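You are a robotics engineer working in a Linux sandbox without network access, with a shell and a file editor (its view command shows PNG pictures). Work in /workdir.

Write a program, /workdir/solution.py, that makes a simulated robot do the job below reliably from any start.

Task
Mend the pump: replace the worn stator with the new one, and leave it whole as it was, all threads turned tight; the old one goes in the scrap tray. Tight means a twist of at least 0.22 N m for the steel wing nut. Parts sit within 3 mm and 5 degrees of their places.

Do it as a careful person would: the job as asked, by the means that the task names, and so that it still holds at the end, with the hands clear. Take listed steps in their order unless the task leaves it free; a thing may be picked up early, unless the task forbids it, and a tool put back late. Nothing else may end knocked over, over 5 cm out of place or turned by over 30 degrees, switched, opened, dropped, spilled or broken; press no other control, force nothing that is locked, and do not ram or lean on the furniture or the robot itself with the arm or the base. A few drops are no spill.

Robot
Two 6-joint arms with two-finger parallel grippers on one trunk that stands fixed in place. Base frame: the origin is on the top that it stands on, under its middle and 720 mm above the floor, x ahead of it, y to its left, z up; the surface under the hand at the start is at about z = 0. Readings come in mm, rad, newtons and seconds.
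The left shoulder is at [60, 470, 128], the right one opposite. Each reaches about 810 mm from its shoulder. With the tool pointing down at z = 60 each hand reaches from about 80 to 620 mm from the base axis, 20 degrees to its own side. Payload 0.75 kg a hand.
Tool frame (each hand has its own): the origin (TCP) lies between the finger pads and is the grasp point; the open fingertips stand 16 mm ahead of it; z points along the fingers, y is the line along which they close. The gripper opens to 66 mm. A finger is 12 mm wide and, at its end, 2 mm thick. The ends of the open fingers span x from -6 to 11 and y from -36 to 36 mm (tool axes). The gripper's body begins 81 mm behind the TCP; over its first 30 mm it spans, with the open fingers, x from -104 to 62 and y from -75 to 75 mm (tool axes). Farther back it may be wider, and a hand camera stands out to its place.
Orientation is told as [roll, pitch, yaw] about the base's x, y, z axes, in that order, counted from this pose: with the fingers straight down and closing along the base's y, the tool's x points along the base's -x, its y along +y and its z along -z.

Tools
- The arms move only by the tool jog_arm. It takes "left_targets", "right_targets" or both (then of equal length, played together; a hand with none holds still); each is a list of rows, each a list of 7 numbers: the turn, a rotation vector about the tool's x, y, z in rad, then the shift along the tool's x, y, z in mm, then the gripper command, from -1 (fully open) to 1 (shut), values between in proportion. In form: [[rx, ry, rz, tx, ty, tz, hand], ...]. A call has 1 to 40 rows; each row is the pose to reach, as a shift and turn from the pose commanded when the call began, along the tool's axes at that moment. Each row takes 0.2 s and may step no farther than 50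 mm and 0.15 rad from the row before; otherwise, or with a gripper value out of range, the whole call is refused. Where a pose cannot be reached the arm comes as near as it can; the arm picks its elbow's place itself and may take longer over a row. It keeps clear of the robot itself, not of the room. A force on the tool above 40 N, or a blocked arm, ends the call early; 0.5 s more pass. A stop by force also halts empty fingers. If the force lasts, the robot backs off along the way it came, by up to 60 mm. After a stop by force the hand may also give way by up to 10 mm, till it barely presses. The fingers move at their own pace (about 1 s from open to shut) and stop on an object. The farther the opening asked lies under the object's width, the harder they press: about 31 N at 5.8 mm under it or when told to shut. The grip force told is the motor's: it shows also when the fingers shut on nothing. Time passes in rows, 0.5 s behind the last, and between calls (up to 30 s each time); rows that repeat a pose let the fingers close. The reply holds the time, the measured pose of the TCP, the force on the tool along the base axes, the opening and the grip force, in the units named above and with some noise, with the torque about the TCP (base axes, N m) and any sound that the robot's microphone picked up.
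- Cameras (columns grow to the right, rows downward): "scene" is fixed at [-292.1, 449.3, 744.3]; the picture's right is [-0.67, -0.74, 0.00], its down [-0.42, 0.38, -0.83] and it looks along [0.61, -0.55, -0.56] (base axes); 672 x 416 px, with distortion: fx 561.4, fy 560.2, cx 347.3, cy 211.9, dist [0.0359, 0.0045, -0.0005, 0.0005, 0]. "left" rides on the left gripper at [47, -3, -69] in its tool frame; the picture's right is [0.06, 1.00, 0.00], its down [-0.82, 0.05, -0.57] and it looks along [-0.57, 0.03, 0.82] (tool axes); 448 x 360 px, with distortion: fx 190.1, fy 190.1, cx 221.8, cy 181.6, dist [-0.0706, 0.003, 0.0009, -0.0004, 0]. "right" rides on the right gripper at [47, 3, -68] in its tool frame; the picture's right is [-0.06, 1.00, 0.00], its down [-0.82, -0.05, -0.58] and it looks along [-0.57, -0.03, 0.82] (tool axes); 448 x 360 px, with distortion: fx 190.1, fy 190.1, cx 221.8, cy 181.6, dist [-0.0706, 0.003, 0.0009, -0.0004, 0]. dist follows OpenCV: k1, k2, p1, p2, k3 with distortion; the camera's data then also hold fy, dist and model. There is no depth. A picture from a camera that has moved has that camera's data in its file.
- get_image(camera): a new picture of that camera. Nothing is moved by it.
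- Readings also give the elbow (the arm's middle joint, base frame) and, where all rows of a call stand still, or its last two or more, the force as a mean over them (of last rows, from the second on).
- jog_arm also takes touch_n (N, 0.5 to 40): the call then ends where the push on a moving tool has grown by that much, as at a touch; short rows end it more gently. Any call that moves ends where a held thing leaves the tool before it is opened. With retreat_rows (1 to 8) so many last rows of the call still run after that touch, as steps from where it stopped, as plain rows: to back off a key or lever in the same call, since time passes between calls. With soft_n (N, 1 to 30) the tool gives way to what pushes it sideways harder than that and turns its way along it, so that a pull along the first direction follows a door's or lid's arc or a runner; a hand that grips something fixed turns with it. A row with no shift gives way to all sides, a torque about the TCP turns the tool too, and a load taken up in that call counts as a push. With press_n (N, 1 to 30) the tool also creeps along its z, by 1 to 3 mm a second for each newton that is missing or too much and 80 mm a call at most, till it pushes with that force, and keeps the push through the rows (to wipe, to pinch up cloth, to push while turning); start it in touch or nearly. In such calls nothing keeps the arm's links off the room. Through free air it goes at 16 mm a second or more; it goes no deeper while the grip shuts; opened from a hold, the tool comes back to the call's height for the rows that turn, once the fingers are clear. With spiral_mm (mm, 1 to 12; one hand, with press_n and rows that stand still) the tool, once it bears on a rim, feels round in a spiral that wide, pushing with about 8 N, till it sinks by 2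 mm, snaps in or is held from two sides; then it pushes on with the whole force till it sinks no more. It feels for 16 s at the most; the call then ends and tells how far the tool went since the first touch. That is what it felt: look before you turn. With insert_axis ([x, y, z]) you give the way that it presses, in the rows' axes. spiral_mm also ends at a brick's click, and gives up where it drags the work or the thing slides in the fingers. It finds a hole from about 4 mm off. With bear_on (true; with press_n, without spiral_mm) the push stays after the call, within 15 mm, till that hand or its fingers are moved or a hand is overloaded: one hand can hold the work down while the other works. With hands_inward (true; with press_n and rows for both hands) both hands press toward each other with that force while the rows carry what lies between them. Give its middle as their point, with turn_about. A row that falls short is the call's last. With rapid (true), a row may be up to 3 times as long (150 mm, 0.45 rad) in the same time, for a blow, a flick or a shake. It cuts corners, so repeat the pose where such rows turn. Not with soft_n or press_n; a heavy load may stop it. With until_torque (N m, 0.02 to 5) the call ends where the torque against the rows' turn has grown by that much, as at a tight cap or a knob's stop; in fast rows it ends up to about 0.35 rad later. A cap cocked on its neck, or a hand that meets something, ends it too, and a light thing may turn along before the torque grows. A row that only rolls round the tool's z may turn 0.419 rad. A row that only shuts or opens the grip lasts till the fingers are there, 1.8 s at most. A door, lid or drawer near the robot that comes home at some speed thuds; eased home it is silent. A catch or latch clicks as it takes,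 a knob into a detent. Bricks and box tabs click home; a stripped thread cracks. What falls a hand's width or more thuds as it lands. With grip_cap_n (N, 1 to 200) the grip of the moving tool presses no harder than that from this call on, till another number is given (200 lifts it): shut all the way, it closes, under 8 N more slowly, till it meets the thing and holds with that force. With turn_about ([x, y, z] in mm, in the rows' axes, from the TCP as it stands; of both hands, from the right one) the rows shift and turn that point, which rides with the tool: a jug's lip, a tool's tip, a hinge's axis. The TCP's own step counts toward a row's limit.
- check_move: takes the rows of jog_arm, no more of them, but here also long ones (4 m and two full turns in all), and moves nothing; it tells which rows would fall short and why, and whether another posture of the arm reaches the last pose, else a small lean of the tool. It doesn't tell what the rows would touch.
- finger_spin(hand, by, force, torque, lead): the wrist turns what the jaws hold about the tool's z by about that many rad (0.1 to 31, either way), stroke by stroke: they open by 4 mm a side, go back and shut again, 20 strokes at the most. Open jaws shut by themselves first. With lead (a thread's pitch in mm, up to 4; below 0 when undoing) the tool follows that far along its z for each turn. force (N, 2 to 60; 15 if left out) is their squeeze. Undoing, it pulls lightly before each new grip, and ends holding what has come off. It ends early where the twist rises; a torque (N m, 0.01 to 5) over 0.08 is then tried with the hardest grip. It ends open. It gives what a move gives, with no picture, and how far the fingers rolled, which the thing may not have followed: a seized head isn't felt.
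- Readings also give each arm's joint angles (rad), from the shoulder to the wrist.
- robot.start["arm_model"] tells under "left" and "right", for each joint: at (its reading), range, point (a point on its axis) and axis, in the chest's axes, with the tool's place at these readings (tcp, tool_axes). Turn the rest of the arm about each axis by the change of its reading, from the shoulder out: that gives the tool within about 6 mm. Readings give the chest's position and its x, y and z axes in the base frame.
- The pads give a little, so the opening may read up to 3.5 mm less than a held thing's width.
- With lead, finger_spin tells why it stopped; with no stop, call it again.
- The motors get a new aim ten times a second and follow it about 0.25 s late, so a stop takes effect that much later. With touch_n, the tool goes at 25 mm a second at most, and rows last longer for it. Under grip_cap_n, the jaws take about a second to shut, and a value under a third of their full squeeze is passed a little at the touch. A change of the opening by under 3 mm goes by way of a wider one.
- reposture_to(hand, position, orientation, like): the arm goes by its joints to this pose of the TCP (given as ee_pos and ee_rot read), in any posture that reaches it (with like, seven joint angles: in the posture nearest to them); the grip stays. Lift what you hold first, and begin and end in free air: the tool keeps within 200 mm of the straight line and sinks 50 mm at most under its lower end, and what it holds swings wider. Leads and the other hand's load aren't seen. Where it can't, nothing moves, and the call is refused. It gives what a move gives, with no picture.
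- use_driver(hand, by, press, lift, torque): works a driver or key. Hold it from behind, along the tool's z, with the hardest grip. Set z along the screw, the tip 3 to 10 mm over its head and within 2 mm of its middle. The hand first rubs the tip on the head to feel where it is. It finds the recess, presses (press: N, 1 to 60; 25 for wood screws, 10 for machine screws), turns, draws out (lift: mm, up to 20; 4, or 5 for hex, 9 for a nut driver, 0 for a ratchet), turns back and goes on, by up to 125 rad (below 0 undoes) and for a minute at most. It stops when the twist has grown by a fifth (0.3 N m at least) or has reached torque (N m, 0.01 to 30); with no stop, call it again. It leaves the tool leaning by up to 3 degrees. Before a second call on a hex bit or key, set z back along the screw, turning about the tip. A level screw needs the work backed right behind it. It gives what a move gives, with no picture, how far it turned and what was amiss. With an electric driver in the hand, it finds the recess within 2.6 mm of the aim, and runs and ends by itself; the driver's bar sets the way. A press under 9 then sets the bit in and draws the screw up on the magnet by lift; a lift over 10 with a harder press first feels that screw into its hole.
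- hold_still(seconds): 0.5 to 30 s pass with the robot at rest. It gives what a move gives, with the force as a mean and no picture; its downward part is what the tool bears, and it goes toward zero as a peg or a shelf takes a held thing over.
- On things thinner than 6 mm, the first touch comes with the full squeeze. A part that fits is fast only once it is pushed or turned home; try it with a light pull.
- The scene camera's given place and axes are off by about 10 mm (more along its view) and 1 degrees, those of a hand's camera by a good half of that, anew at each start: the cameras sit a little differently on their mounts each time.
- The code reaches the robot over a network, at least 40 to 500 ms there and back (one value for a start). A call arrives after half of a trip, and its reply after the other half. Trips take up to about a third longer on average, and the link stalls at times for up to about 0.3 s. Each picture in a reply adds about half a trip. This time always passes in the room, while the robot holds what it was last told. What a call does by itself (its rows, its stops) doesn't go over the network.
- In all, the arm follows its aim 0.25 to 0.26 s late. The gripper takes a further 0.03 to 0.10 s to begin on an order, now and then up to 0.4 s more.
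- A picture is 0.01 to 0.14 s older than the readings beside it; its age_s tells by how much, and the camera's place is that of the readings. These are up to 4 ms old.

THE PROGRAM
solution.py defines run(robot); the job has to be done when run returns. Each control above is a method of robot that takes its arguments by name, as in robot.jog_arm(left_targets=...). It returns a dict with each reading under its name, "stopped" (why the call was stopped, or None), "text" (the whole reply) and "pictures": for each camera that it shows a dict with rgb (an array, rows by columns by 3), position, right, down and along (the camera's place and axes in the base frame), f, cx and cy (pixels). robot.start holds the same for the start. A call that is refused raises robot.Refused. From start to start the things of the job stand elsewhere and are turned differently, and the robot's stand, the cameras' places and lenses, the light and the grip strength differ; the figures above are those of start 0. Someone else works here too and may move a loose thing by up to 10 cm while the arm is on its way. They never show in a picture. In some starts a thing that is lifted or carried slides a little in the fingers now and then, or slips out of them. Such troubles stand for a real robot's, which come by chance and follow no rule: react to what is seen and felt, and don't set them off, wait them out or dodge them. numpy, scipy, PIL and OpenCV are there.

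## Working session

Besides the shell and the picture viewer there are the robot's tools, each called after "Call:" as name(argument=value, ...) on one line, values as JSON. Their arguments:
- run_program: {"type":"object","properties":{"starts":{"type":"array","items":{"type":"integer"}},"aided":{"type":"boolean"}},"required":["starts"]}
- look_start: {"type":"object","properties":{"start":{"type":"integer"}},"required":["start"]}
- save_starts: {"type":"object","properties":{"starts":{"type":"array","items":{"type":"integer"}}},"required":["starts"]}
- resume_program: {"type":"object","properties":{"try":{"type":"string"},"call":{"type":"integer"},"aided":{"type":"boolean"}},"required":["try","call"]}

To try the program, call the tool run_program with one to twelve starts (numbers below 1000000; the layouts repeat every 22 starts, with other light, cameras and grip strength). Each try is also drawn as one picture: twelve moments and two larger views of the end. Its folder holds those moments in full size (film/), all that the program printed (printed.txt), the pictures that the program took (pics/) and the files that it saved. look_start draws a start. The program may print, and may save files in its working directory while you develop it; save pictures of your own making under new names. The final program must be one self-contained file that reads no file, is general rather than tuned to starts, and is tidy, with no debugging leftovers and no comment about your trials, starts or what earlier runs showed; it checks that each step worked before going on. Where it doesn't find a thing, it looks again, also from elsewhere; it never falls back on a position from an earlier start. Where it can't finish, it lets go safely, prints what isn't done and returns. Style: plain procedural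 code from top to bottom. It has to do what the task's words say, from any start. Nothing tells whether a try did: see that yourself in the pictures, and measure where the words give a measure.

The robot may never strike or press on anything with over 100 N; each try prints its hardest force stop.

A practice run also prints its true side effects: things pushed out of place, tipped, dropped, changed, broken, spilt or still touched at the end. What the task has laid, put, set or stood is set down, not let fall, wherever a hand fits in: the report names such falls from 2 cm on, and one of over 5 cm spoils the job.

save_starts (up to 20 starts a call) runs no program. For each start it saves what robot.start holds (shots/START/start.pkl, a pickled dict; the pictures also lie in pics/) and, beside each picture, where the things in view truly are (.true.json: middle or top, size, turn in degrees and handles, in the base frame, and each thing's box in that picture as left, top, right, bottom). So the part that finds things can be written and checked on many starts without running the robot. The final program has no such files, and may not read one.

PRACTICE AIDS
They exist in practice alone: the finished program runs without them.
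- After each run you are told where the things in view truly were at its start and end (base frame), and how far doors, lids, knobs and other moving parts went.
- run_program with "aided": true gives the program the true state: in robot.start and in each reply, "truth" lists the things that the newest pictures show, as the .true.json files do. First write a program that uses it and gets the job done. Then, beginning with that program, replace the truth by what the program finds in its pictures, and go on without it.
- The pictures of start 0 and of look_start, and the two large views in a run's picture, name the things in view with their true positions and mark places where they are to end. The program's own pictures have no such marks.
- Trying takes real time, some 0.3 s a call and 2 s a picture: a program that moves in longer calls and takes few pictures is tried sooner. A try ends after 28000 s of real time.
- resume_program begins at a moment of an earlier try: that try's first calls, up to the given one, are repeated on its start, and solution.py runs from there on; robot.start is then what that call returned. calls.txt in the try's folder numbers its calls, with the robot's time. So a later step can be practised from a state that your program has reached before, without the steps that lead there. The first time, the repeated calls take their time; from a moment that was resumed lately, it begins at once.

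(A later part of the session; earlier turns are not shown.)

View /tmp/m0.png

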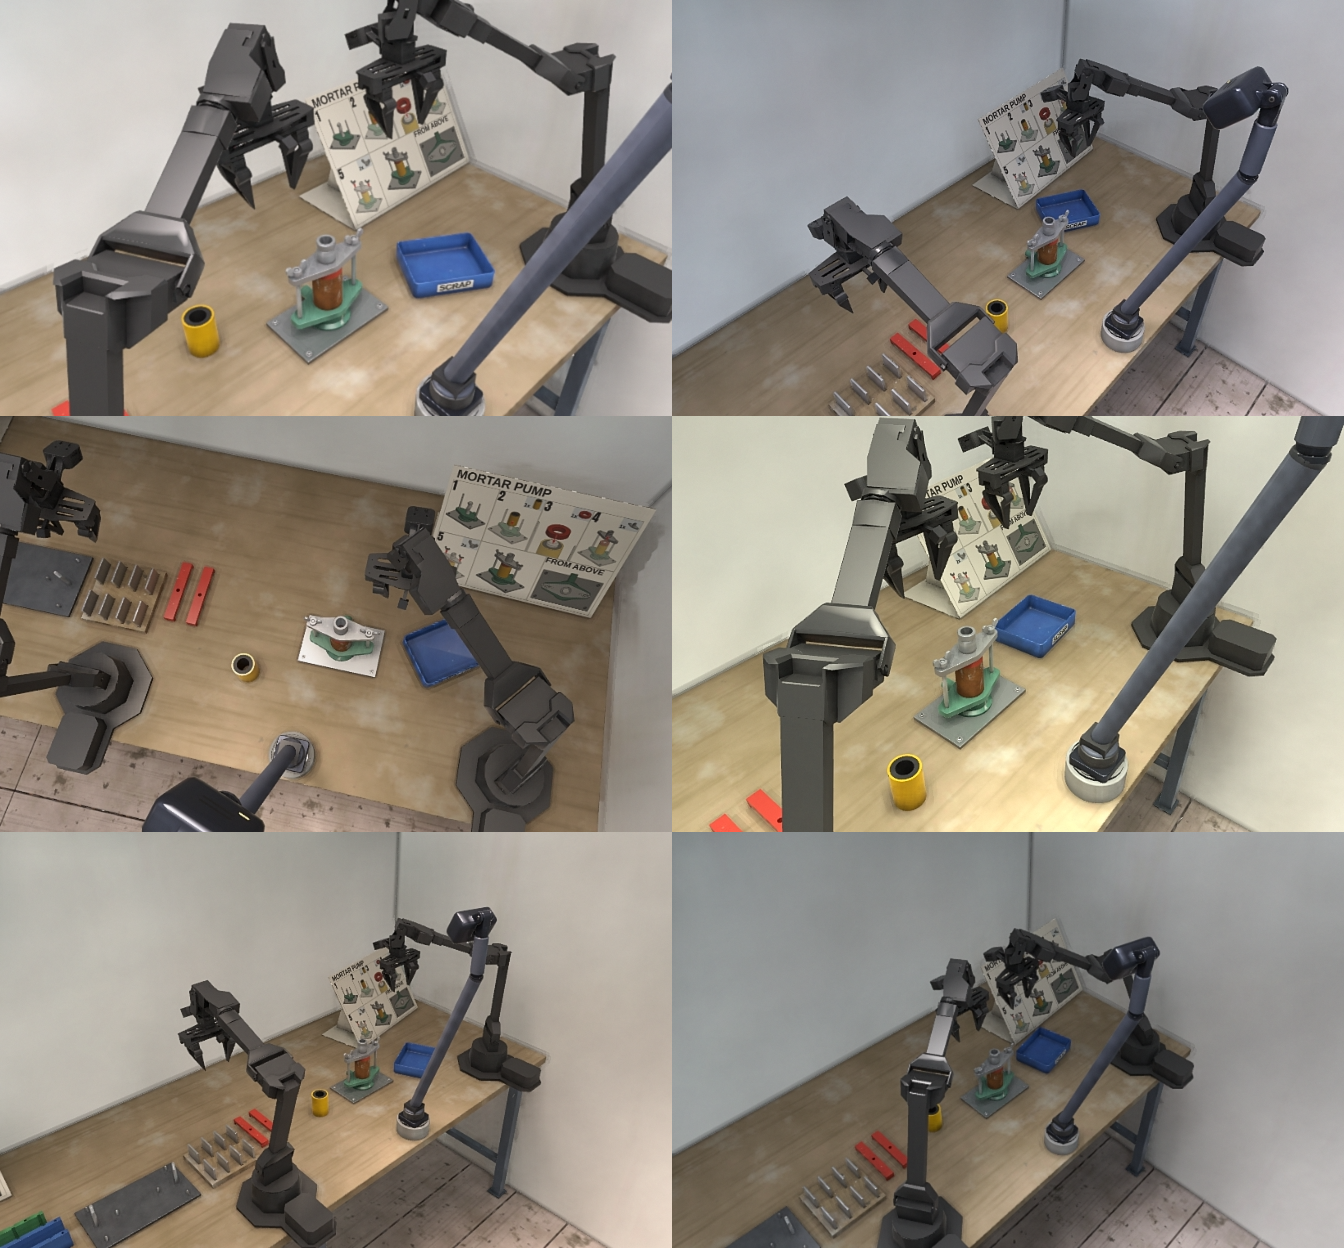

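View /tmp/m1.png

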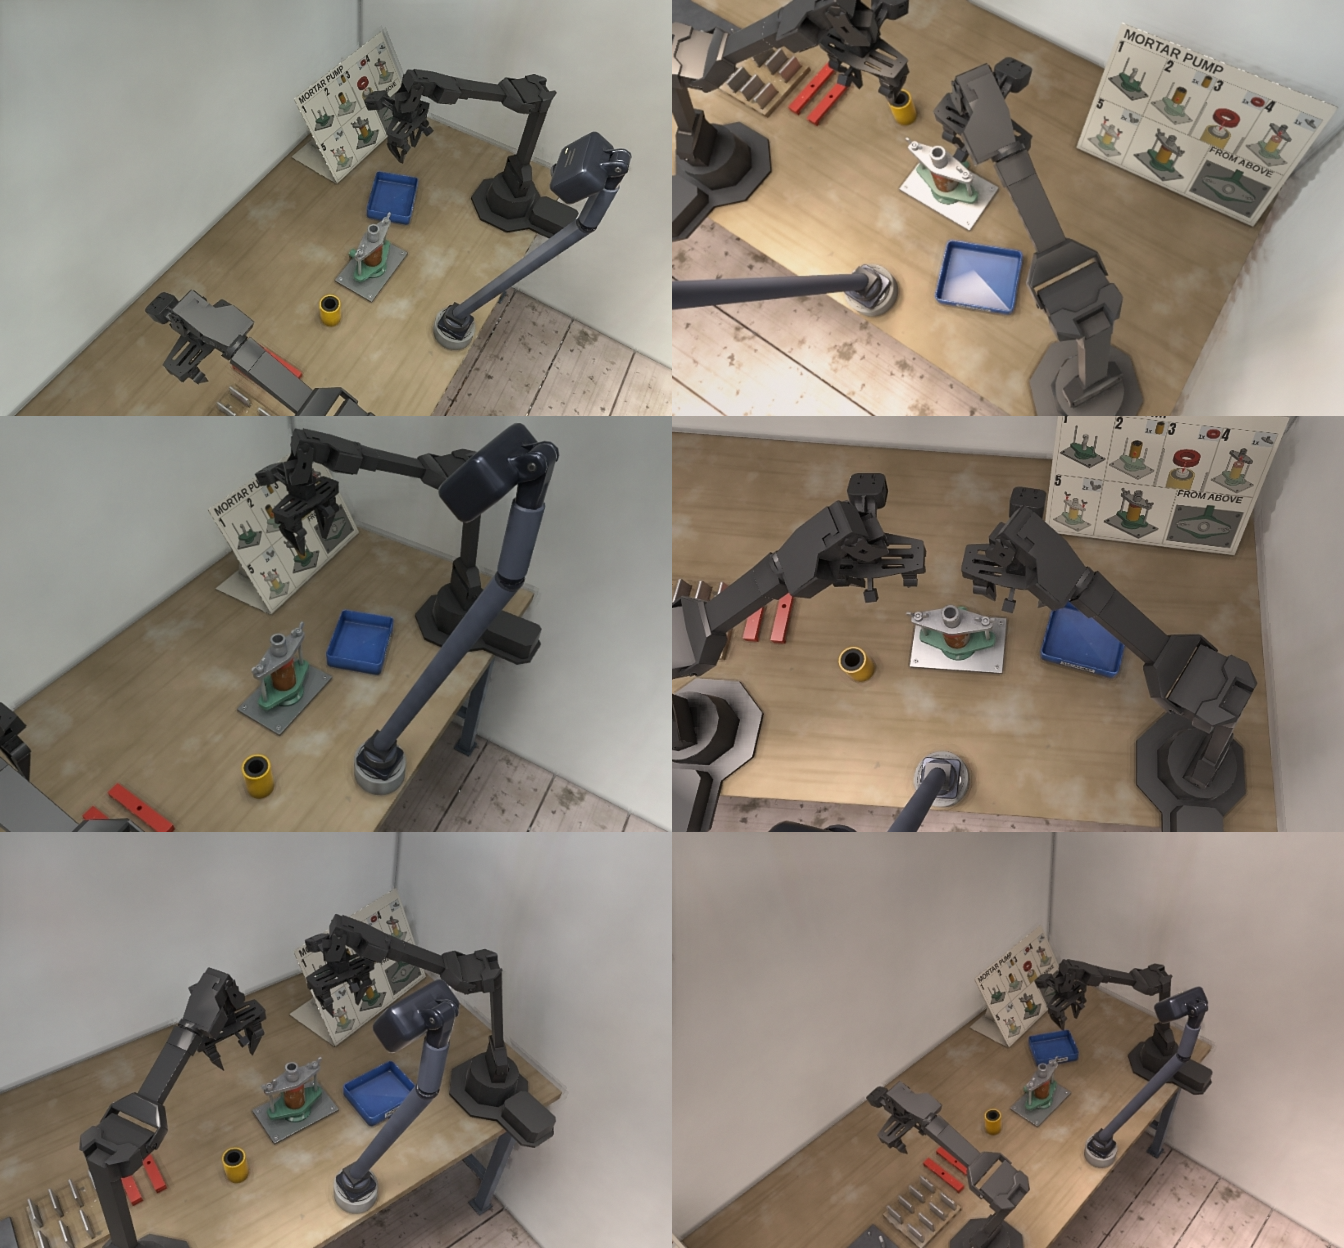

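```bash
cd /workdir; python3 -c "
import json,pickle
for i in range(26):
    d={}
    for c in ['scene','left','right']:
        for t in json.load(open(f'shots/{i}/pics/000_{c}.true.json'))['things']:
            d[(t['name'],tuple(t.get('centre',t.get('top'))))]=t
    s=pickle.load(open(f'shots/{i}/start.pkl','rb'))
    print('---',i,s['left_ee_pos'],s['right_ee_pos'],s['pictures']['scene']['position'],s['chest position'])
    for (n,c),t in sorted(d.items()): 
        if 'top' not in t: print('   ',n,c,t['size'],t['yaw'],t.get('tilt'))
"
```

```text
--- 0 [271.3, 102.5, 327.3] [251.8, -142.1, 350.1] [-292.1  449.3  744.3] [0.1, 0.1, 128.0]
    mould yoke (325.0, 369.0, 9.0) [24.0, 152.0, 18.0] -90.0 0
    new stator (370.0, 200.0, 36.0) [52.0, 52.0, 72.0] -101.0 0
    pump outlet flange (277.0, 0.0, 153.0) [151.0, 52.0, 51.0] -90.0 0
    pump seal ring (277.0, 0.0, 122.0) [52.0, 52.0, 12.0] -90.0 0
    scrap tray (219.0, -249.0, 20.0) [160.0, 130.0, 40.0] -120.0 0
    steel wing nut (277.0, -62.0, 151.0) [40.0, 16.0, 23.0] -90.0 0
    steel wing nut (277.0, 62.0, 151.0) [40.0, 16.0, 23.0] -90.0 0
    worn stator (277.0, 0.0, 80.0) [52.0, 52.0, 72.0] -90.0 0
--- 1 [300.3, 469.7, 324.1] [300.1, -188.0, 328.1] [-376.3  806.4 1142.8] [0.1, 0.1, 128.1]
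    mould partition (242.0, 437.0, 29.0) [6.0, 55.0, 50.0] -90.0 0
    mould partition (242.0, 479.0, 29.0) [6.0, 55.0, 50.0] -90.0 0
    mould partition (242.0, 521.0, 29.0) [6.0, 55.0, 50.0] -90.0 0
    mould partition (242.0, 563.0, 29.0) [6.0, 55.0, 50.0] -90.0 0
    mould partition (328.0, 437.0, 29.0) [6.0, 55.0, 50.0] -90.0 0
    mould partition (328.0, 479.0, 29.0) [6.0, 55.0, 50.0] -90.0 0
    mould partition (328.0, 521.0, 29.0) [6.0, 55.0, 50.0] -90.0 0
    mould partition (328.0, 563.0, 29.0) [6.0, 55.0, 50.0] -90.0 0
    mould yoke (325.0, 375.0, 9.0) [24.0, 152.0, 18.0] -90.0 0
    new stator (244.0, 181.0, 36.0) [52.0, 52.0, 72.0] -68.0 0
    pump outlet flange (277.0, -50.0, 153.0) [151.0, 52.0, 51.0] -90.0 0
    pump seal ring (277.0, -50.0, 122.0) [52.0, 52.0, 12.0] -90.0 0
    steel wing nut (277.0, -112.0, 151.0) [40.0, 16.0, 23.0] -90.0 0
    steel wing nut (277.0, 12.0, 151.0) [40.0, 16.0, 23.0] -90.0 0
    worn stator (277.0, -50.0, 80.0) [52.0, 52.0, 72.0] -90.0 0
--- 2 [300.5, 470.1, 324.3] [308.9, -172.0, 327.6] [ -75.7 -148.2 1247.9] [0.1, -0.0, 128.0]
    mould partition (242.0, 437.0, 29.0) [6.0, 55.0, 50.0] -90.0 0
    mould partition (242.0, 479.0, 29.0) [6.0, 55.0, 50.0] -90.0 0
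    mould partition (242.0, 521.0, 29.0) [6.0, 55.0, 50.0] -90.0 0
    mould partition (242.0, 563.0, 29.0) [6.0, 55.0, 50.0] -90.0 0
    mould partition (328.0, 437.0, 29.0) [6.0, 55.0, 50.0] -90.0 0
    mould partition (328.0, 479.0, 29.0) [6.0, 55.0, 50.0] -90.0 0
    mould partition (328.0, 521.0, 29.0) [6.0, 55.0, 50.0] -90.0 0
    mould partition (328.0, 563.0, 29.0) [6.0, 55.0, 50.0] -90.0 0
    mould yoke (325.0, 375.0, 9.0) [24.0, 152.0, 18.0] -90.0 0
    new stator (167.0, 153.0, 36.0) [52.0, 52.0, 72.0] -101.0 0
    pump outlet flange (277.0, -50.0, 153.0) [151.0, 52.0, 51.0] -90.0 0
    scrap tray (315.0, -291.0, 20.0) [160.0, 130.0, 40.0] -54.0 0
    steel wing nut (277.0, -112.0, 151.0) [40.0, 16.0, 23.0] -90.0 0
    steel wing nut (277.0, 12.0, 151.0) [40.0, 16.0, 23.0] -90.0 0
    worn stator (277.0, -50.0, 80.0) [52.0, 52.0, 72.0] -90.0 0
--- 3 [275.0, 90.7, 327.7] [306.4, -176.8, 327.4] [-246.7  520.1  720.6] [0.0, -0.1, 128.0]
    mould yoke (325.0, 369.0, 9.0) [24.0, 152.0, 18.0] -90.0 0
    new stator (214.0, 215.0, 36.0) [52.0, 52.0, 72.0] -106.0 0
    pump leaflet (602.0, -398.0, 133.0) [420.0, 193.0, 265.0] -86.0 0
    pump outlet flange (277.0, 0.0, 153.0) [151.0, 52.0, 51.0] -90.0 0
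    pump seal ring (277.0, 0.0, 122.0) [52.0, 52.0, 12.0] -90.0 0
    scrap tray (323.0, -268.0, 20.0) [160.0, 130.0, 40.0] -84.0 0
    steel wing nut (277.0, -62.0, 151.0) [40.0, 16.0, 23.0] -90.0 0
    steel wing nut (277.0, 62.0, 151.0) [40.0, 16.0, 23.0] -90.0 0
    worn stator (277.0, 0.0, 80.0) [52.0, 52.0, 72.0] -90.0 0
--- 4 [300.8, 469.6, 323.6] [276.9, -220.8, 328.2] [-860.  1051.5 1130.7] [-0.1, -0.1, 127.9]
    mould partition (242.0, 437.0, 29.0) [6.0, 55.0, 50.0] -90.0 0
    mould partition (242.0, 479.0, 29.0) [6.0, 55.0, 50.0] -90.0 0
    mould partition (242.0, 521.0, 29.0) [6.0, 55.0, 50.0] -90.0 0
    mould partition (242.0, 563.0, 29.0) [6.0, 55.0, 50.0] -90.0 0
    mould partition (328.0, 437.0, 29.0) [6.0, 55.0, 50.0] -90.0 0
    mould partition (328.0, 479.0, 29.0) [6.0, 55.0, 50.0] -90.0 0
    mould partition (328.0, 521.0, 29.0) [6.0, 55.0, 50.0] -90.0 0
    mould partition (328.0, 563.0, 29.0) [6.0, 55.0, 50.0] -90.0 0
    mould yoke (325.0, 375.0, 9.0) [24.0, 152.0, 18.0] -90.0 0
    new stator (262.0, 150.0, 36.0) [52.0, 52.0, 72.0] -81.0 0
    pump outlet flange (277.0, -50.0, 153.0) [151.0, 52.0, 51.0] -90.0 0
    pump seal ring (277.0, -50.0, 122.0) [52.0, 52.0, 12.0] -90.0 0
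    steel wing nut (277.0, -112.0, 151.0) [40.0, 16.0, 23.0] -90.0 0
    steel wing nut (277.0, 12.0, 151.0) [40.0, 16.0, 23.0] -90.0 0
    worn stator (277.0, -50.0, 80.0) [52.0, 52.0, 72.0] -90.0 0
--- 5 [270.9, 102.3, 327.2] [272.1, -96.7, 327.2] [-613.4  839.1 1304.4] [0.1, -0.1, 128.1]
    mould yoke (325.0, 369.0, 9.0) [24.0, 152.0, 18.0] -90.0 0
    new stator (313.0, 222.0, 36.0) [52.0, 52.0, 72.0] -106.0 0
    pump outlet flange (277.0, 0.0, 153.0) [151.0, 52.0, 51.0] -90.0 0
    pump seal ring (277.0, 0.0, 122.0) [52.0, 52.0, 12.0] -90.0 0
    scrap tray (291.0, -244.0, 20.0) [160.0, 130.0, 40.0] -79.0 0
    steel wing nut (277.0, -62.0, 151.0) [40.0, 16.0, 23.0] -90.0 0
    steel wing nut (277.0, 62.0, 151.0) [40.0, 16.0, 23.0] -90.0 0
    worn stator (277.0, 0.0, 80.0) [52.0, 52.0, 72.0] -90.0 0
--- 6 [300.6, 469.1, 324.1] [286.9, -207.6, 328.6] [-152.4  701.4 1327.7] [0.0, 0.1, 127.9]
    mould partition (242.0, 437.0, 29.0) [6.0, 55.0, 50.0] -90.0 0
    mould partition (242.0, 479.0, 29.0) [6.0, 55.0, 50.0] -90.0 0
    mould partition (242.0, 521.0, 29.0) [6.0, 55.0, 50.0] -90.0 0
    mould partition (242.0, 563.0, 29.0) [6.0, 55.0, 50.0] -90.0 0
    mould partition (328.0, 437.0, 29.0) [6.0, 55.0, 50.0] -90.0 0
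    mould partition (328.0, 479.0, 29.0) [6.0, 55.0, 50.0] -90.0 0
    mould partition (328.0, 521.0, 29.0) [6.0, 55.0, 50.0] -90.0 0
    mould partition (328.0, 563.0, 29.0) [6.0, 55.0, 50.0] -90.0 0
    mould yoke (325.0, 375.0, 9.0) [24.0, 152.0, 18.0] -90.0 0
    new stator (282.0, 140.0, 36.0) [52.0, 52.0, 72.0] -91.0 0
    pump outlet flange (277.0, -50.0, 153.0) [151.0, 52.0, 51.0] -90.0 0
    scrap tray (353.0, -284.0, 20.0) [160.0, 130.0, 40.0] -69.0 0
    steel wing nut (277.0, -112.0, 151.0) [40.0, 16.0, 23.0] -90.0 0
    steel wing nut (277.0, 12.0, 151.0) [40.0, 16.0, 23.0] -90.0 0
    worn stator (277.0, -50.0, 80.0) [52.0, 52.0, 72.0] -90.0 0
--- 7 [273.4, 95.8, 327.0] [256.5, -132.9, 327.7] [ -55.9 -406.1 1147.9] [-0.2, -0.0, 127.9]
    mould yoke (325.0, 369.0, 9.0) [24.0, 152.0, 18.0] -90.0 0
    new stator (381.0, 196.0, 36.0) [52.0, 52.0, 72.0] -122.0 0
    pump outlet flange (277.0, 0.0, 153.0) [151.0, 52.0, 51.0] -90.0 0
    pump seal ring (277.0, 0.0, 122.0) [52.0, 52.0, 12.0] -90.0 0
    scrap tray (139.0, -174.0, 20.0) [160.0, 130.0, 40.0] -68.0 0
    steel wing nut (277.0, -62.0, 151.0) [40.0, 16.0, 23.0] -90.0 0
    steel wing nut (277.0, 62.0, 151.0) [40.0, 16.0, 23.0] -90.0 0
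    worn stator (277.0, 0.0, 80.0) [52.0, 52.0, 72.0] -90.0 0
--- 8 [300.3, 471.1, 323.9] [293.1, -199.2, 328.1] [-286.   514.7  988.8] [0.0, 0.0, 128.0]
    mould partition (242.0, 437.0, 29.0) [6.0, 55.0, 50.0] -90.0 0
    mould partition (242.0, 479.0, 29.0) [6.0, 55.0, 50.0] -90.0 0
    mould partition (242.0, 521.0, 29.0) [6.0, 55.0, 50.0] -90.0 0
    mould partition (242.0, 563.0, 29.0) [6.0, 55.0, 50.0] -90.0 0
    mould partition (328.0, 437.0, 29.0) [6.0, 55.0, 50.0] -90.0 0
    mould partition (328.0, 479.0, 29.0) [6.0, 55.0, 50.0] -90.0 0
    mould partition (328.0, 521.0, 29.0) [6.0, 55.0, 50.0] -90.0 0
    mould partition (328.0, 563.0, 29.0) [6.0, 55.0, 50.0] -90.0 0
    mould yoke (325.0, 375.0, 9.0) [24.0, 152.0, 18.0] -90.0 0
    new stator (175.0, 154.0, 36.0) [52.0, 52.0, 72.0] -96.0 0
    pump outlet flange (277.0, -50.0, 153.0) [151.0, 52.0, 51.0] -90.0 0
    pump seal ring (277.0, -50.0, 122.0) [52.0, 52.0, 12.0] -90.0 0
    steel wing nut (277.0, -112.0, 151.0) [40.0, 16.0, 23.0] -90.0 0
    steel wing nut (277.0, 12.0, 151.0) [40.0, 16.0, 23.0] -90.0 0
    worn stator (277.0, -50.0, 80.0) [52.0, 52.0, 72.0] -90.0 0
--- 9 [272.8, 98.5, 327.2] [261.0, -123.7, 327.8] [ -71.5 -136.4 1119.5] [-0.0, 0.1, 128.0]
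    mould yoke (325.0, 369.0, 9.0) [24.0, 152.0, 18.0] -90.0 0
    new stator (206.0, 192.0, 36.0) [52.0, 52.0, 72.0] -68.0 0
    pump outlet flange (277.0, 0.0, 153.0) [151.0, 52.0, 51.0] -90.0 0
    pump seal ring (277.0, 0.0, 122.0) [52.0, 52.0, 12.0] -90.0 0
    scrap tray (302.0, -259.0, 20.0) [160.0, 130.0, 40.0] -101.0 0
    steel wing nut (277.0, -62.0, 151.0) [40.0, 16.0, 23.0] -90.0 0
    steel wing nut (277.0, 62.0, 151.0) [40.0, 16.0, 23.0] -90.0 0
    worn stator (277.0, 0.0, 80.0) [52.0, 52.0, 72.0] -90.0 0
--- 10 [254.9, 138.0, 327.5] [259.7, -126.7, 327.3] [-500.   365.1 1190.8] [-0.1, 0.1, 128.1]
    mould yoke (325.0, 369.0, 9.0) [24.0, 152.0, 18.0] -90.0 0
    mould yoke (325.0, 425.0, 9.0) [24.0, 152.0, 18.0] -90.0 0
    new stator (195.0, 204.0, 36.0) [52.0, 52.0, 72.0] -72.0 0
    pump outlet flange (277.0, 0.0, 153.0) [151.0, 52.0, 51.0] -90.0 0
    pump seal ring (277.0, 0.0, 122.0) [52.0, 52.0, 12.0] -90.0 0
    scrap tray (194.0, -210.0, 20.0) [160.0, 130.0, 40.0] -90.0 0
    steel wing nut (277.0, -62.0, 151.0) [40.0, 16.0, 23.0] -90.0 0
    steel wing nut (277.0, 62.0, 151.0) [40.0, 16.0, 23.0] -90.0 0
    worn stator (277.0, 0.0, 80.0) [52.0, 52.0, 72.0] -90.0 0
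--- 11 [300.2, 471.0, 323.8] [255.1, -135.9, 327.5] [-439.   950.6 1536.5] [0.1, 0.1, 128.1]
    mould partition (242.0, 437.0, 29.0) [6.0, 55.0, 50.0] -90.0 0
    mould partition (242.0, 479.0, 29.0) [6.0, 55.0, 50.0] -90.0 0
    mould partition (242.0, 521.0, 29.0) [6.0, 55.0, 50.0] -90.0 0
    mould partition (242.0, 563.0, 29.0) [6.0, 55.0, 50.0] -90.0 0
    mould partition (328.0, 437.0, 29.0) [6.0, 55.0, 50.0] -90.0 0
    mould partition (328.0, 479.0, 29.0) [6.0, 55.0, 50.0] -90.0 0
    mould partition (328.0, 521.0, 29.0) [6.0, 55.0, 50.0] -90.0 0
    mould partition (328.0, 563.0, 29.0) [6.0, 55.0, 50.0] -90.0 0
    mould yoke (325.0, 319.0, 9.0) [24.0, 152.0, 18.0] -90.0 0
    mould yoke (325.0, 375.0, 9.0) [24.0, 152.0, 18.0] -90.0 0
    new stator (327.0, 141.0, 36.0) [52.0, 52.0, 72.0] -100.0 0
    pump outlet flange (277.0, -50.0, 153.0) [151.0, 52.0, 51.0] -90.0 0
    steel wing nut (277.0, -112.0, 151.0) [40.0, 16.0, 23.0] -90.0 0
    steel wing nut (277.0, 12.0, 151.0) [40.0, 16.0, 23.0] -90.0 0
    worn stator (277.0, -50.0, 80.0) [52.0, 52.0, 72.0] -90.0 0
--- 12 [299.9, 470.0, 323.5] [290.7, -201.6, 328.0] [-279.4  621.8  848.4] [0.1, 0.0, 128.0]
    mould partition (242.0, 437.0, 29.0) [6.0, 55.0, 50.0] -90.0 0
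    mould partition (242.0, 479.0, 29.0) [6.0, 55.0, 50.0] -90.0 0
    mould partition (242.0, 521.0, 29.0) [6.0, 55.0, 50.0] -90.0 0
    mould partition (242.0, 563.0, 29.0) [6.0, 55.0, 50.0] -90.0 0
    mould partition (328.0, 437.0, 29.0) [6.0, 55.0, 50.0] -90.0 0
    mould partition (328.0, 479.0, 29.0) [6.0, 55.0, 50.0] -90.0 0
    mould partition (328.0, 521.0, 29.0) [6.0, 55.0, 50.0] -90.0 0
    mould partition (328.0, 563.0, 29.0) [6.0, 55.0, 50.0] -90.0 0
    mould yoke (325.0, 375.0, 9.0) [24.0, 152.0, 18.0] -90.0 0
    new stator (246.0, 175.0, 36.0) [52.0, 52.0, 72.0] -125.0 0
    pump outlet flange (277.0, -50.0, 153.0) [151.0, 52.0, 51.0] -90.0 0
    pump seal ring (277.0, -50.0, 122.0) [52.0, 52.0, 12.0] -90.0 0
    steel wing nut (277.0, -112.0, 151.0) [40.0, 16.0, 23.0] -90.0 0
    steel wing nut (277.0, 12.0, 151.0) [40.0, 16.0, 23.0] -90.0 0
    worn stator (277.0, -50.0, 80.0) [52.0, 52.0, 72.0] -90.0 0
--- 13 [300.1, 469.3, 324.0] [299.1, -188.0, 327.9] [-241.5  585.5  952.4] [-0.1, -0.0, 127.8]
    mould partition (242.0, 437.0, 29.0) [6.0, 55.0, 50.0] -90.0 0
    mould partition (242.0, 479.0, 29.0) [6.0, 55.0, 50.0] -90.0 0
    mould partition (242.0, 521.0, 29.0) [6.0, 55.0, 50.0] -90.0 0
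    mould partition (242.0, 563.0, 29.0) [6.0, 55.0, 50.0] -90.0 0
    mould partition (328.0, 437.0, 29.0) [6.0, 55.0, 50.0] -90.0 0
    mould partition (328.0, 479.0, 29.0) [6.0, 55.0, 50.0] -90.0 0
    mould partition (328.0, 521.0, 29.0) [6.0, 55.0, 50.0] -90.0 0
    mould partition (328.0, 563.0, 29.0) [6.0, 55.0, 50.0] -90.0 0
    mould yoke (325.0, 375.0, 9.0) [24.0, 152.0, 18.0] -90.0 0
    new stator (365.0, 143.0, 36.0) [52.0, 52.0, 72.0] -112.0 0
    pump outlet flange (277.0, -50.0, 153.0) [151.0, 52.0, 51.0] -90.0 0
    pump seal ring (277.0, -50.0, 122.0) [52.0, 52.0, 12.0] -90.0 0
    steel wing nut (277.0, -112.0, 151.0) [40.0, 16.0, 23.0] -90.0 0
    steel wing nut (277.0, 12.0, 151.0) [40.0, 16.0, 23.0] -90.0 0
    worn stator (277.0, -50.0, 80.0) [52.0, 52.0, 72.0] -90.0 0
--- 14 [300.5, 471.0, 324.4] [254.4, -137.6, 328.1] [-610.5  892.8  906.5] [0.1, -0.0, 128.2]
    mould partition (242.0, 437.0, 29.0) [6.0, 55.0, 50.0] -90.0 0
    mould partition (242.0, 479.0, 29.0) [6.0, 55.0, 50.0] -90.0 0
    mould partition (242.0, 521.0, 29.0) [6.0, 55.0, 50.0] -90.0 0
    mould partition (242.0, 563.0, 29.0) [6.0, 55.0, 50.0] -90.0 0
    mould partition (328.0, 437.0, 29.0) [6.0, 55.0, 50.0] -90.0 0
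    mould partition (328.0, 479.0, 29.0) [6.0, 55.0, 50.0] -90.0 0
    mould partition (328.0, 521.0, 29.0) [6.0, 55.0, 50.0] -90.0 0
    mould partition (328.0, 563.0, 29.0) [6.0, 55.0, 50.0] -90.0 0
    mould yoke (325.0, 375.0, 9.0) [24.0, 152.0, 18.0] -90.0 0
    new stator (292.0, 175.0, 36.0) [52.0, 52.0, 72.0] -123.0 0
    pump outlet flange (277.0, -50.0, 153.0) [151.0, 52.0, 51.0] -90.0 0
    pump seal ring (277.0, -50.0, 122.0) [52.0, 52.0, 12.0] -90.0 0
    steel wing nut (277.0, -112.0, 151.0) [40.0, 16.0, 23.0] -90.0 0
    steel wing nut (277.0, 12.0, 151.0) [40.0, 16.0, 23.0] -90.0 0
    worn stator (277.0, -50.0, 80.0) [52.0, 52.0, 72.0] -90.0 0
--- 15 [256.9, 135.6, 327.9] [276.2, -84.2, 326.9] [-324.8  607.1  433.4] [-0.1, 0.2, 127.9]
    mould yoke (325.0, 369.0, 9.0) [24.0, 152.0, 18.0] -90.0 0
    mould yoke (325.0, 425.0, 9.0) [24.0, 152.0, 18.0] -90.0 0
    new stator (286.0, 219.0, 36.0) [52.0, 52.0, 72.0] -96.0 0
    pump outlet flange (277.0, 0.0, 153.0) [151.0, 52.0, 51.0] -90.0 0
    pump seal ring (277.0, 0.0, 122.0) [52.0, 52.0, 12.0] -90.0 0
    scrap tray (201.0, -197.0, 20.0) [160.0, 130.0, 40.0] -102.0 0
    steel wing nut (277.0, -62.0, 151.0) [40.0, 16.0, 23.0] -90.0 0
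    steel wing nut (277.0, 62.0, 151.0) [40.0, 16.0, 23.0] -90.0 0
    worn stator (277.0, 0.0, 80.0) [52.0, 52.0, 72.0] -90.0 0
--- 16 [300.2, 469.1, 324.1] [290.9, -201.7, 328.3] [-450.5 -487.7  741.4] [0.0, -0.1, 127.9]
    mould partition (242.0, 437.0, 29.0) [6.0, 55.0, 50.0] -90.0 0
    mould partition (242.0, 479.0, 29.0) [6.0, 55.0, 50.0] -90.0 0
    mould partition (242.0, 521.0, 29.0) [6.0, 55.0, 50.0] -90.0 0
    mould partition (242.0, 563.0, 29.0) [6.0, 55.0, 50.0] -90.0 0
    mould partition (328.0, 437.0, 29.0) [6.0, 55.0, 50.0] -90.0 0
    mould partition (328.0, 479.0, 29.0) [6.0, 55.0, 50.0] -90.0 0
    mould partition (328.0, 521.0, 29.0) [6.0, 55.0, 50.0] -90.0 0
    mould partition (328.0, 563.0, 29.0) [6.0, 55.0, 50.0] -90.0 0
    new stator (337.0, 147.0, 36.0) [52.0, 52.0, 72.0] -79.0 0
    pump outlet flange (277.0, -50.0, 153.0) [151.0, 52.0, 51.0] -90.0 0
    pump seal ring (277.0, -50.0, 122.0) [52.0, 52.0, 12.0] -90.0 0
    scrap tray (274.0, -278.0, 20.0) [160.0, 130.0, 40.0] -95.0 0
    steel wing nut (277.0, -112.0, 151.0) [40.0, 16.0, 23.0] -90.0 0
    steel wing nut (277.0, 12.0, 151.0) [40.0, 16.0, 23.0] -90.0 0
    worn stator (277.0, -50.0, 80.0) [52.0, 52.0, 72.0] -90.0 0
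--- 17 [278.8, 80.2, 327.0] [300.1, -186.4, 328.3] [-211.3  683.1 1056.4] [0.2, -0.0, 127.8]
    mould yoke (325.0, 319.0, 9.0) [24.0, 152.0, 18.0] -90.0 0
    mould yoke (325.0, 375.0, 9.0) [24.0, 152.0, 18.0] -90.0 0
    new stator (202.0, 159.0, 36.0) [52.0, 52.0, 72.0] -111.0 0
    pump leaflet (549.0, -422.0, 133.0) [420.0, 193.0, 265.0] -99.0 0
    pump outlet flange (277.0, -50.0, 153.0) [151.0, 52.0, 51.0] -90.0 0
    pump seal ring (277.0, -50.0, 122.0) [52.0, 52.0, 12.0] -90.0 0
    scrap tray (244.0, -314.0, 20.0) [160.0, 130.0, 40.0] -56.0 0
    steel wing nut (277.0, -112.0, 151.0) [40.0, 16.0, 23.0] -90.0 0
    steel wing nut (277.0, 12.0, 151.0) [40.0, 16.0, 23.0] -90.0 0
    worn stator (277.0, -50.0, 80.0) [52.0, 52.0, 72.0] -90.0 0
--- 18 [276.0, 88.7, 327.0] [273.6, -92.5, 327.1] [ -46.8 -218.1 1136.6] [0.1, -0.0, 128.0]
    mould yoke (325.0, 369.0, 9.0) [24.0, 152.0, 18.0] -90.0 0
    new stator (209.0, 222.0, 36.0) [52.0, 52.0, 72.0] -101.0 0
    pump outlet flange (277.0, 0.0, 153.0) [151.0, 52.0, 51.0] -90.0 0
    pump seal ring (277.0, 0.0, 122.0) [52.0, 52.0, 12.0] -90.0 0
    scrap tray (314.0, -266.0, 20.0) [160.0, 130.0, 40.0] -63.0 0
    steel wing nut (277.0, -62.0, 151.0) [40.0, 16.0, 23.0] -90.0 0
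    steel wing nut (277.0, 62.0, 151.0) [40.0, 16.0, 23.0] -90.0 0
    worn stator (277.0, 0.0, 80.0) [52.0, 52.0, 72.0] -90.0 0
--- 19 [300.4, 469.7, 323.8] [253.8, -138.1, 327.6] [-558.3 -518.3 1228.6] [0.0, -0.0, 127.9]
    mould partition (242.0, 437.0, 29.0) [6.0, 55.0, 50.0] -90.0 0
    mould partition (242.0, 479.0, 29.0) [6.0, 55.0, 50.0] -90.0 0
    mould partition (242.0, 521.0, 29.0) [6.0, 55.0, 50.0] -90.0 0
    mould partition (242.0, 563.0, 29.0) [6.0, 55.0, 50.0] -90.0 0
    mould partition (328.0, 437.0, 29.0) [6.0, 55.0, 50.0] -90.0 0
    mould partition (328.0, 479.0, 29.0) [6.0, 55.0, 50.0] -90.0 0
    mould partition (328.0, 521.0, 29.0) [6.0, 55.0, 50.0] -90.0 0
    mould partition (328.0, 563.0, 29.0) [6.0, 55.0, 50.0] -90.0 0
    mould yoke (325.0, 375.0, 9.0) [24.0, 152.0, 18.0] -90.0 0
    new stator (315.0, 184.0, 36.0) [52.0, 52.0, 72.0] -77.0 0
    pump outlet flange (277.0, -50.0, 153.0) [151.0, 52.0, 51.0] -90.0 0
    pump seal ring (277.0, -50.0, 122.0) [52.0, 52.0, 12.0] -90.0 0
    steel wing nut (277.0, -112.0, 151.0) [40.0, 16.0, 23.0] -90.0 0
    steel wing nut (277.0, 12.0, 151.0) [40.0, 16.0, 23.0] -90.0 0
    worn stator (277.0, -50.0, 80.0) [52.0, 52.0, 72.0] -90.0 0
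--- 20 [300.1, 471.3, 323.6] [269.6, -230.0, 329.2] [-196.6 -163.2 1202.4] [-0.1, 0.1, 128.0]
    mould partition (242.0, 437.0, 29.0) [6.0, 55.0, 50.0] -90.0 0
    mould partition (242.0, 479.0, 29.0) [6.0, 55.0, 50.0] -90.0 0
    mould partition (242.0, 521.0, 29.0) [6.0, 55.0, 50.0] -90.0 0
    mould partition (242.0, 563.0, 29.0) [6.0, 55.0, 50.0] -90.0 0
    mould partition (328.0, 437.0, 29.0) [6.0, 55.0, 50.0] -90.0 0
    mould partition (328.0, 479.0, 29.0) [6.0, 55.0, 50.0] -90.0 0
    mould partition (328.0, 521.0, 29.0) [6.0, 55.0, 50.0] -90.0 0
    mould partition (328.0, 563.0, 29.0) [6.0, 55.0, 50.0] -90.0 0
    mould yoke (325.0, 375.0, 9.0) [24.0, 152.0, 18.0] -90.0 0
    new stator (168.0, 158.0, 36.0) [52.0, 52.0, 72.0] -126.0 0
    pump outlet flange (277.0, -50.0, 153.0) [151.0, 52.0, 51.0] -90.0 0
    pump seal ring (277.0, -50.0, 122.0) [52.0, 52.0, 12.0] -90.0 0
    steel wing nut (277.0, -112.0, 151.0) [40.0, 16.0, 23.0] -90.0 0
    steel wing nut (277.0, 12.0, 151.0) [40.0, 16.0, 23.0] -90.0 0
    worn stator (277.0, -50.0, 80.0) [52.0, 52.0, 72.0] -90.0 0
--- 21 [300.5, 470.5, 324.3] [298.4, -189.7, 327.9] [-480.9  359.5  913.7] [-0.0, 0.1, 128.2]
    mould partition (242.0, 437.0, 29.0) [6.0, 55.0, 50.0] -90.0 0
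    mould partition (242.0, 479.0, 29.0) [6.0, 55.0, 50.0] -90.0 0
    mould partition (242.0, 521.0, 29.0) [6.0, 55.0, 50.0] -90.0 0
    mould partition (242.0, 563.0, 29.0) [6.0, 55.0, 50.0] -90.0 0
    mould partition (328.0, 437.0, 29.0) [6.0, 55.0, 50.0] -90.0 0
    mould partition (328.0, 479.0, 29.0) [6.0, 55.0, 50.0] -90.0 0
    mould partition (328.0, 521.0, 29.0) [6.0, 55.0, 50.0] -90.0 0
    mould partition (328.0, 563.0, 29.0) [6.0, 55.0, 50.0] -90.0 0
    new stator (186.0, 158.0, 36.0) [52.0, 52.0, 72.0] -120.0 0
    pump outlet flange (277.0, -50.0, 153.0) [151.0, 52.0, 51.0] -90.0 0
    pump seal ring (277.0, -50.0, 122.0) [52.0, 52.0, 12.0] -90.0 0
    scrap tray (262.0, -256.0, 20.0) [160.0, 130.0, 40.0] -85.0 0
    steel wing nut (277.0, -112.0, 151.0) [40.0, 16.0, 23.0] -90.0 0
    steel wing nut (277.0, 12.0, 151.0) [40.0, 16.0, 23.0] -90.0 0
    worn stator (277.0, -50.0, 80.0) [52.0, 52.0, 72.0] -90.0 0
--- 22 [260.6, 126.8, 327.9] [256.8, -132.0, 327.6] [-186.8  286.4  962.8] [0.1, 0.0, 128.0]
    mould yoke (325.0, 369.0, 9.0) [24.0, 152.0, 18.0] -90.0 0
    mould yoke (325.0, 425.0, 9.0) [24.0, 152.0, 18.0] -90.0 0
    new stator (370.0, 200.0, 36.0) [52.0, 52.0, 72.0] -101.0 0
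    pump outlet flange (277.0, 0.0, 153.0) [151.0, 52.0, 51.0] -90.0 0
    pump seal ring (277.0, 0.0, 122.0) [52.0, 52.0, 12.0] -90.0 0
    scrap tray (219.0, -249.0, 20.0) [160.0, 130.0, 40.0] -120.0 0
    steel wing nut (277.0, -62.0, 151.0) [40.0, 16.0, 23.0] -90.0 0
    steel wing nut (277.0, 62.0, 151.0) [40.0, 16.0, 23.0] -90.0 0
    worn stator (277.0, 0.0, 80.0) [52.0, 52.0, 72.0] -90.0 0
--- 23 [300.2, 469.8, 324.4] [298.6, -190.1, 328.3] [-450.4  595.1 1253.8] [-0.1, -0.2, 128.0]
    mould partition (242.0, 437.0, 29.0) [6.0, 55.0, 50.0] -90.0 0
    mould partition (242.0, 479.0, 29.0) [6.0, 55.0, 50.0] -90.0 0
    mould partition (242.0, 521.0, 29.0) [6.0, 55.0, 50.0] -90.0 0
    mould partition (242.0, 563.0, 29.0) [6.0, 55.0, 50.0] -90.0 0
    mould partition (328.0, 437.0, 29.0) [6.0, 55.0, 50.0] -90.0 0
    mould partition (328.0, 479.0, 29.0) [6.0, 55.0, 50.0] -90.0 0
    mould partition (328.0, 521.0, 29.0) [6.0, 55.0, 50.0] -90.0 0
    mould partition (328.0, 563.0, 29.0) [6.0, 55.0, 50.0] -90.0 0
    mould yoke (325.0, 375.0, 9.0) [24.0, 152.0, 18.0] -90.0 0
    new stator (244.0, 181.0, 36.0) [52.0, 52.0, 72.0] -68.0 0
    pump outlet flange (277.0, -50.0, 153.0) [151.0, 52.0, 51.0] -90.0 0
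    pump seal ring (277.0, -50.0, 122.0) [52.0, 52.0, 12.0] -90.0 0
    steel wing nut (277.0, -112.0, 151.0) [40.0, 16.0, 23.0] -90.0 0
    steel wing nut (277.0, 12.0, 151.0) [40.0, 16.0, 23.0] -90.0 0
    worn stator (277.0, -50.0, 80.0) [52.0, 52.0, 72.0] -90.0 0
--- 24 [300.3, 469.8, 324.2] [298.1, -190.5, 327.5] [-230.2 -533.2 1064.4] [-0.1, -0.1, 128.0]
    mould partition (242.0, 437.0, 29.0) [6.0, 55.0, 50.0] -90.0 0
    mould partition (242.0, 479.0, 29.0) [6.0, 55.0, 50.0] -90.0 0
    mould partition (242.0, 521.0, 29.0) [6.0, 55.0, 50.0] -90.0 0
    mould partition (242.0, 563.0, 29.0) [6.0, 55.0, 50.0] -90.0 0
    mould partition (328.0, 437.0, 29.0) [6.0, 55.0, 50.0] -90.0 0
    mould partition (328.0, 479.0, 29.0) [6.0, 55.0, 50.0] -90.0 0
    mould partition (328.0, 521.0, 29.0) [6.0, 55.0, 50.0] -90.0 0
    mould partition (328.0, 563.0, 29.0) [6.0, 55.0, 50.0] -90.0 0
    mould yoke (325.0, 375.0, 9.0) [24.0, 152.0, 18.0] -90.0 0
    new stator (167.0, 153.0, 36.0) [52.0, 52.0, 72.0] -101.0 0
    pump outlet flange (277.0, -50.0, 153.0) [151.0, 52.0, 51.0] -90.0 0
    pump seal ring (277.0, -50.0, 122.0) [52.0, 52.0, 12.0] -90.0 0
    steel wing nut (277.0, -112.0, 151.0) [40.0, 16.0, 23.0] -90.0 0
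    steel wing nut (277.0, 12.0, 151.0) [40.0, 16.0, 23.0] -90.0 0
    worn stator (277.0, -50.0, 80.0) [52.0, 52.0, 72.0] -90.0 0
--- 25 [266.6, 113.1, 327.7] [253.7, -138.1, 327.4] [-607.7  626.8  863.2] [-0.1, 0.1, 128.0]
    mould yoke (325.0, 369.0, 9.0) [24.0, 152.0, 18.0] -90.0 0
    mould yoke (325.0, 425.0, 9.0) [24.0, 152.0, 18.0] -90.0 0
    new stator (214.0, 215.0, 36.0) [52.0, 52.0, 72.0] -106.0 0
    pump outlet flange (277.0, 0.0, 153.0) [151.0, 52.0, 51.0] -90.0 0
    pump seal ring (277.0, 0.0, 122.0) [52.0, 52.0, 12.0] -90.0 0
    scrap tray (323.0, -268.0, 20.0) [160.0, 130.0, 40.0] -84.0 0
    steel wing nut (277.0, -62.0, 151.0) [40.0, 16.0, 23.0] -90.0 0
    steel wing nut (277.0, 62.0, 151.0) [40.0, 16.0, 23.0] -90.0 0
    worn stator (277.0, 0.0, 80.0) [52.0, 52.0, 72.0] -90.0 0
```

```bash
cd /workdir; python3 -c "
import cv2,numpy as np
a=cv2.imread('shots/7/pics/000_scene.png')[10:230,390:672]
b=cv2.imread('shots/9/pics/000_scene.png')[0:150,360:640]
cv2.imwrite('/tmp/a.png',np.vstack([cv2.resize(a,(1128,880),interpolation=cv2.INTER_CUBIC),cv2.resize(b,(1128,604),interpolation=cv2.INTER_CUBIC)]))
a=cv2.imread('shots/0/pics/000_scene.png')[215:375,250:410]
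b=cv2.imread('shots/15/pics/000_scene.png')
cv2.imwrite('/tmp/b.png',np.hstack([cv2.resize(a,(832,832),interpolation=cv2.INTER_CUBIC),cv2.resize(b,(1344,832),interpolation=cv2.INTER_CUBIC)]))
"
```

```text
(no output)
```

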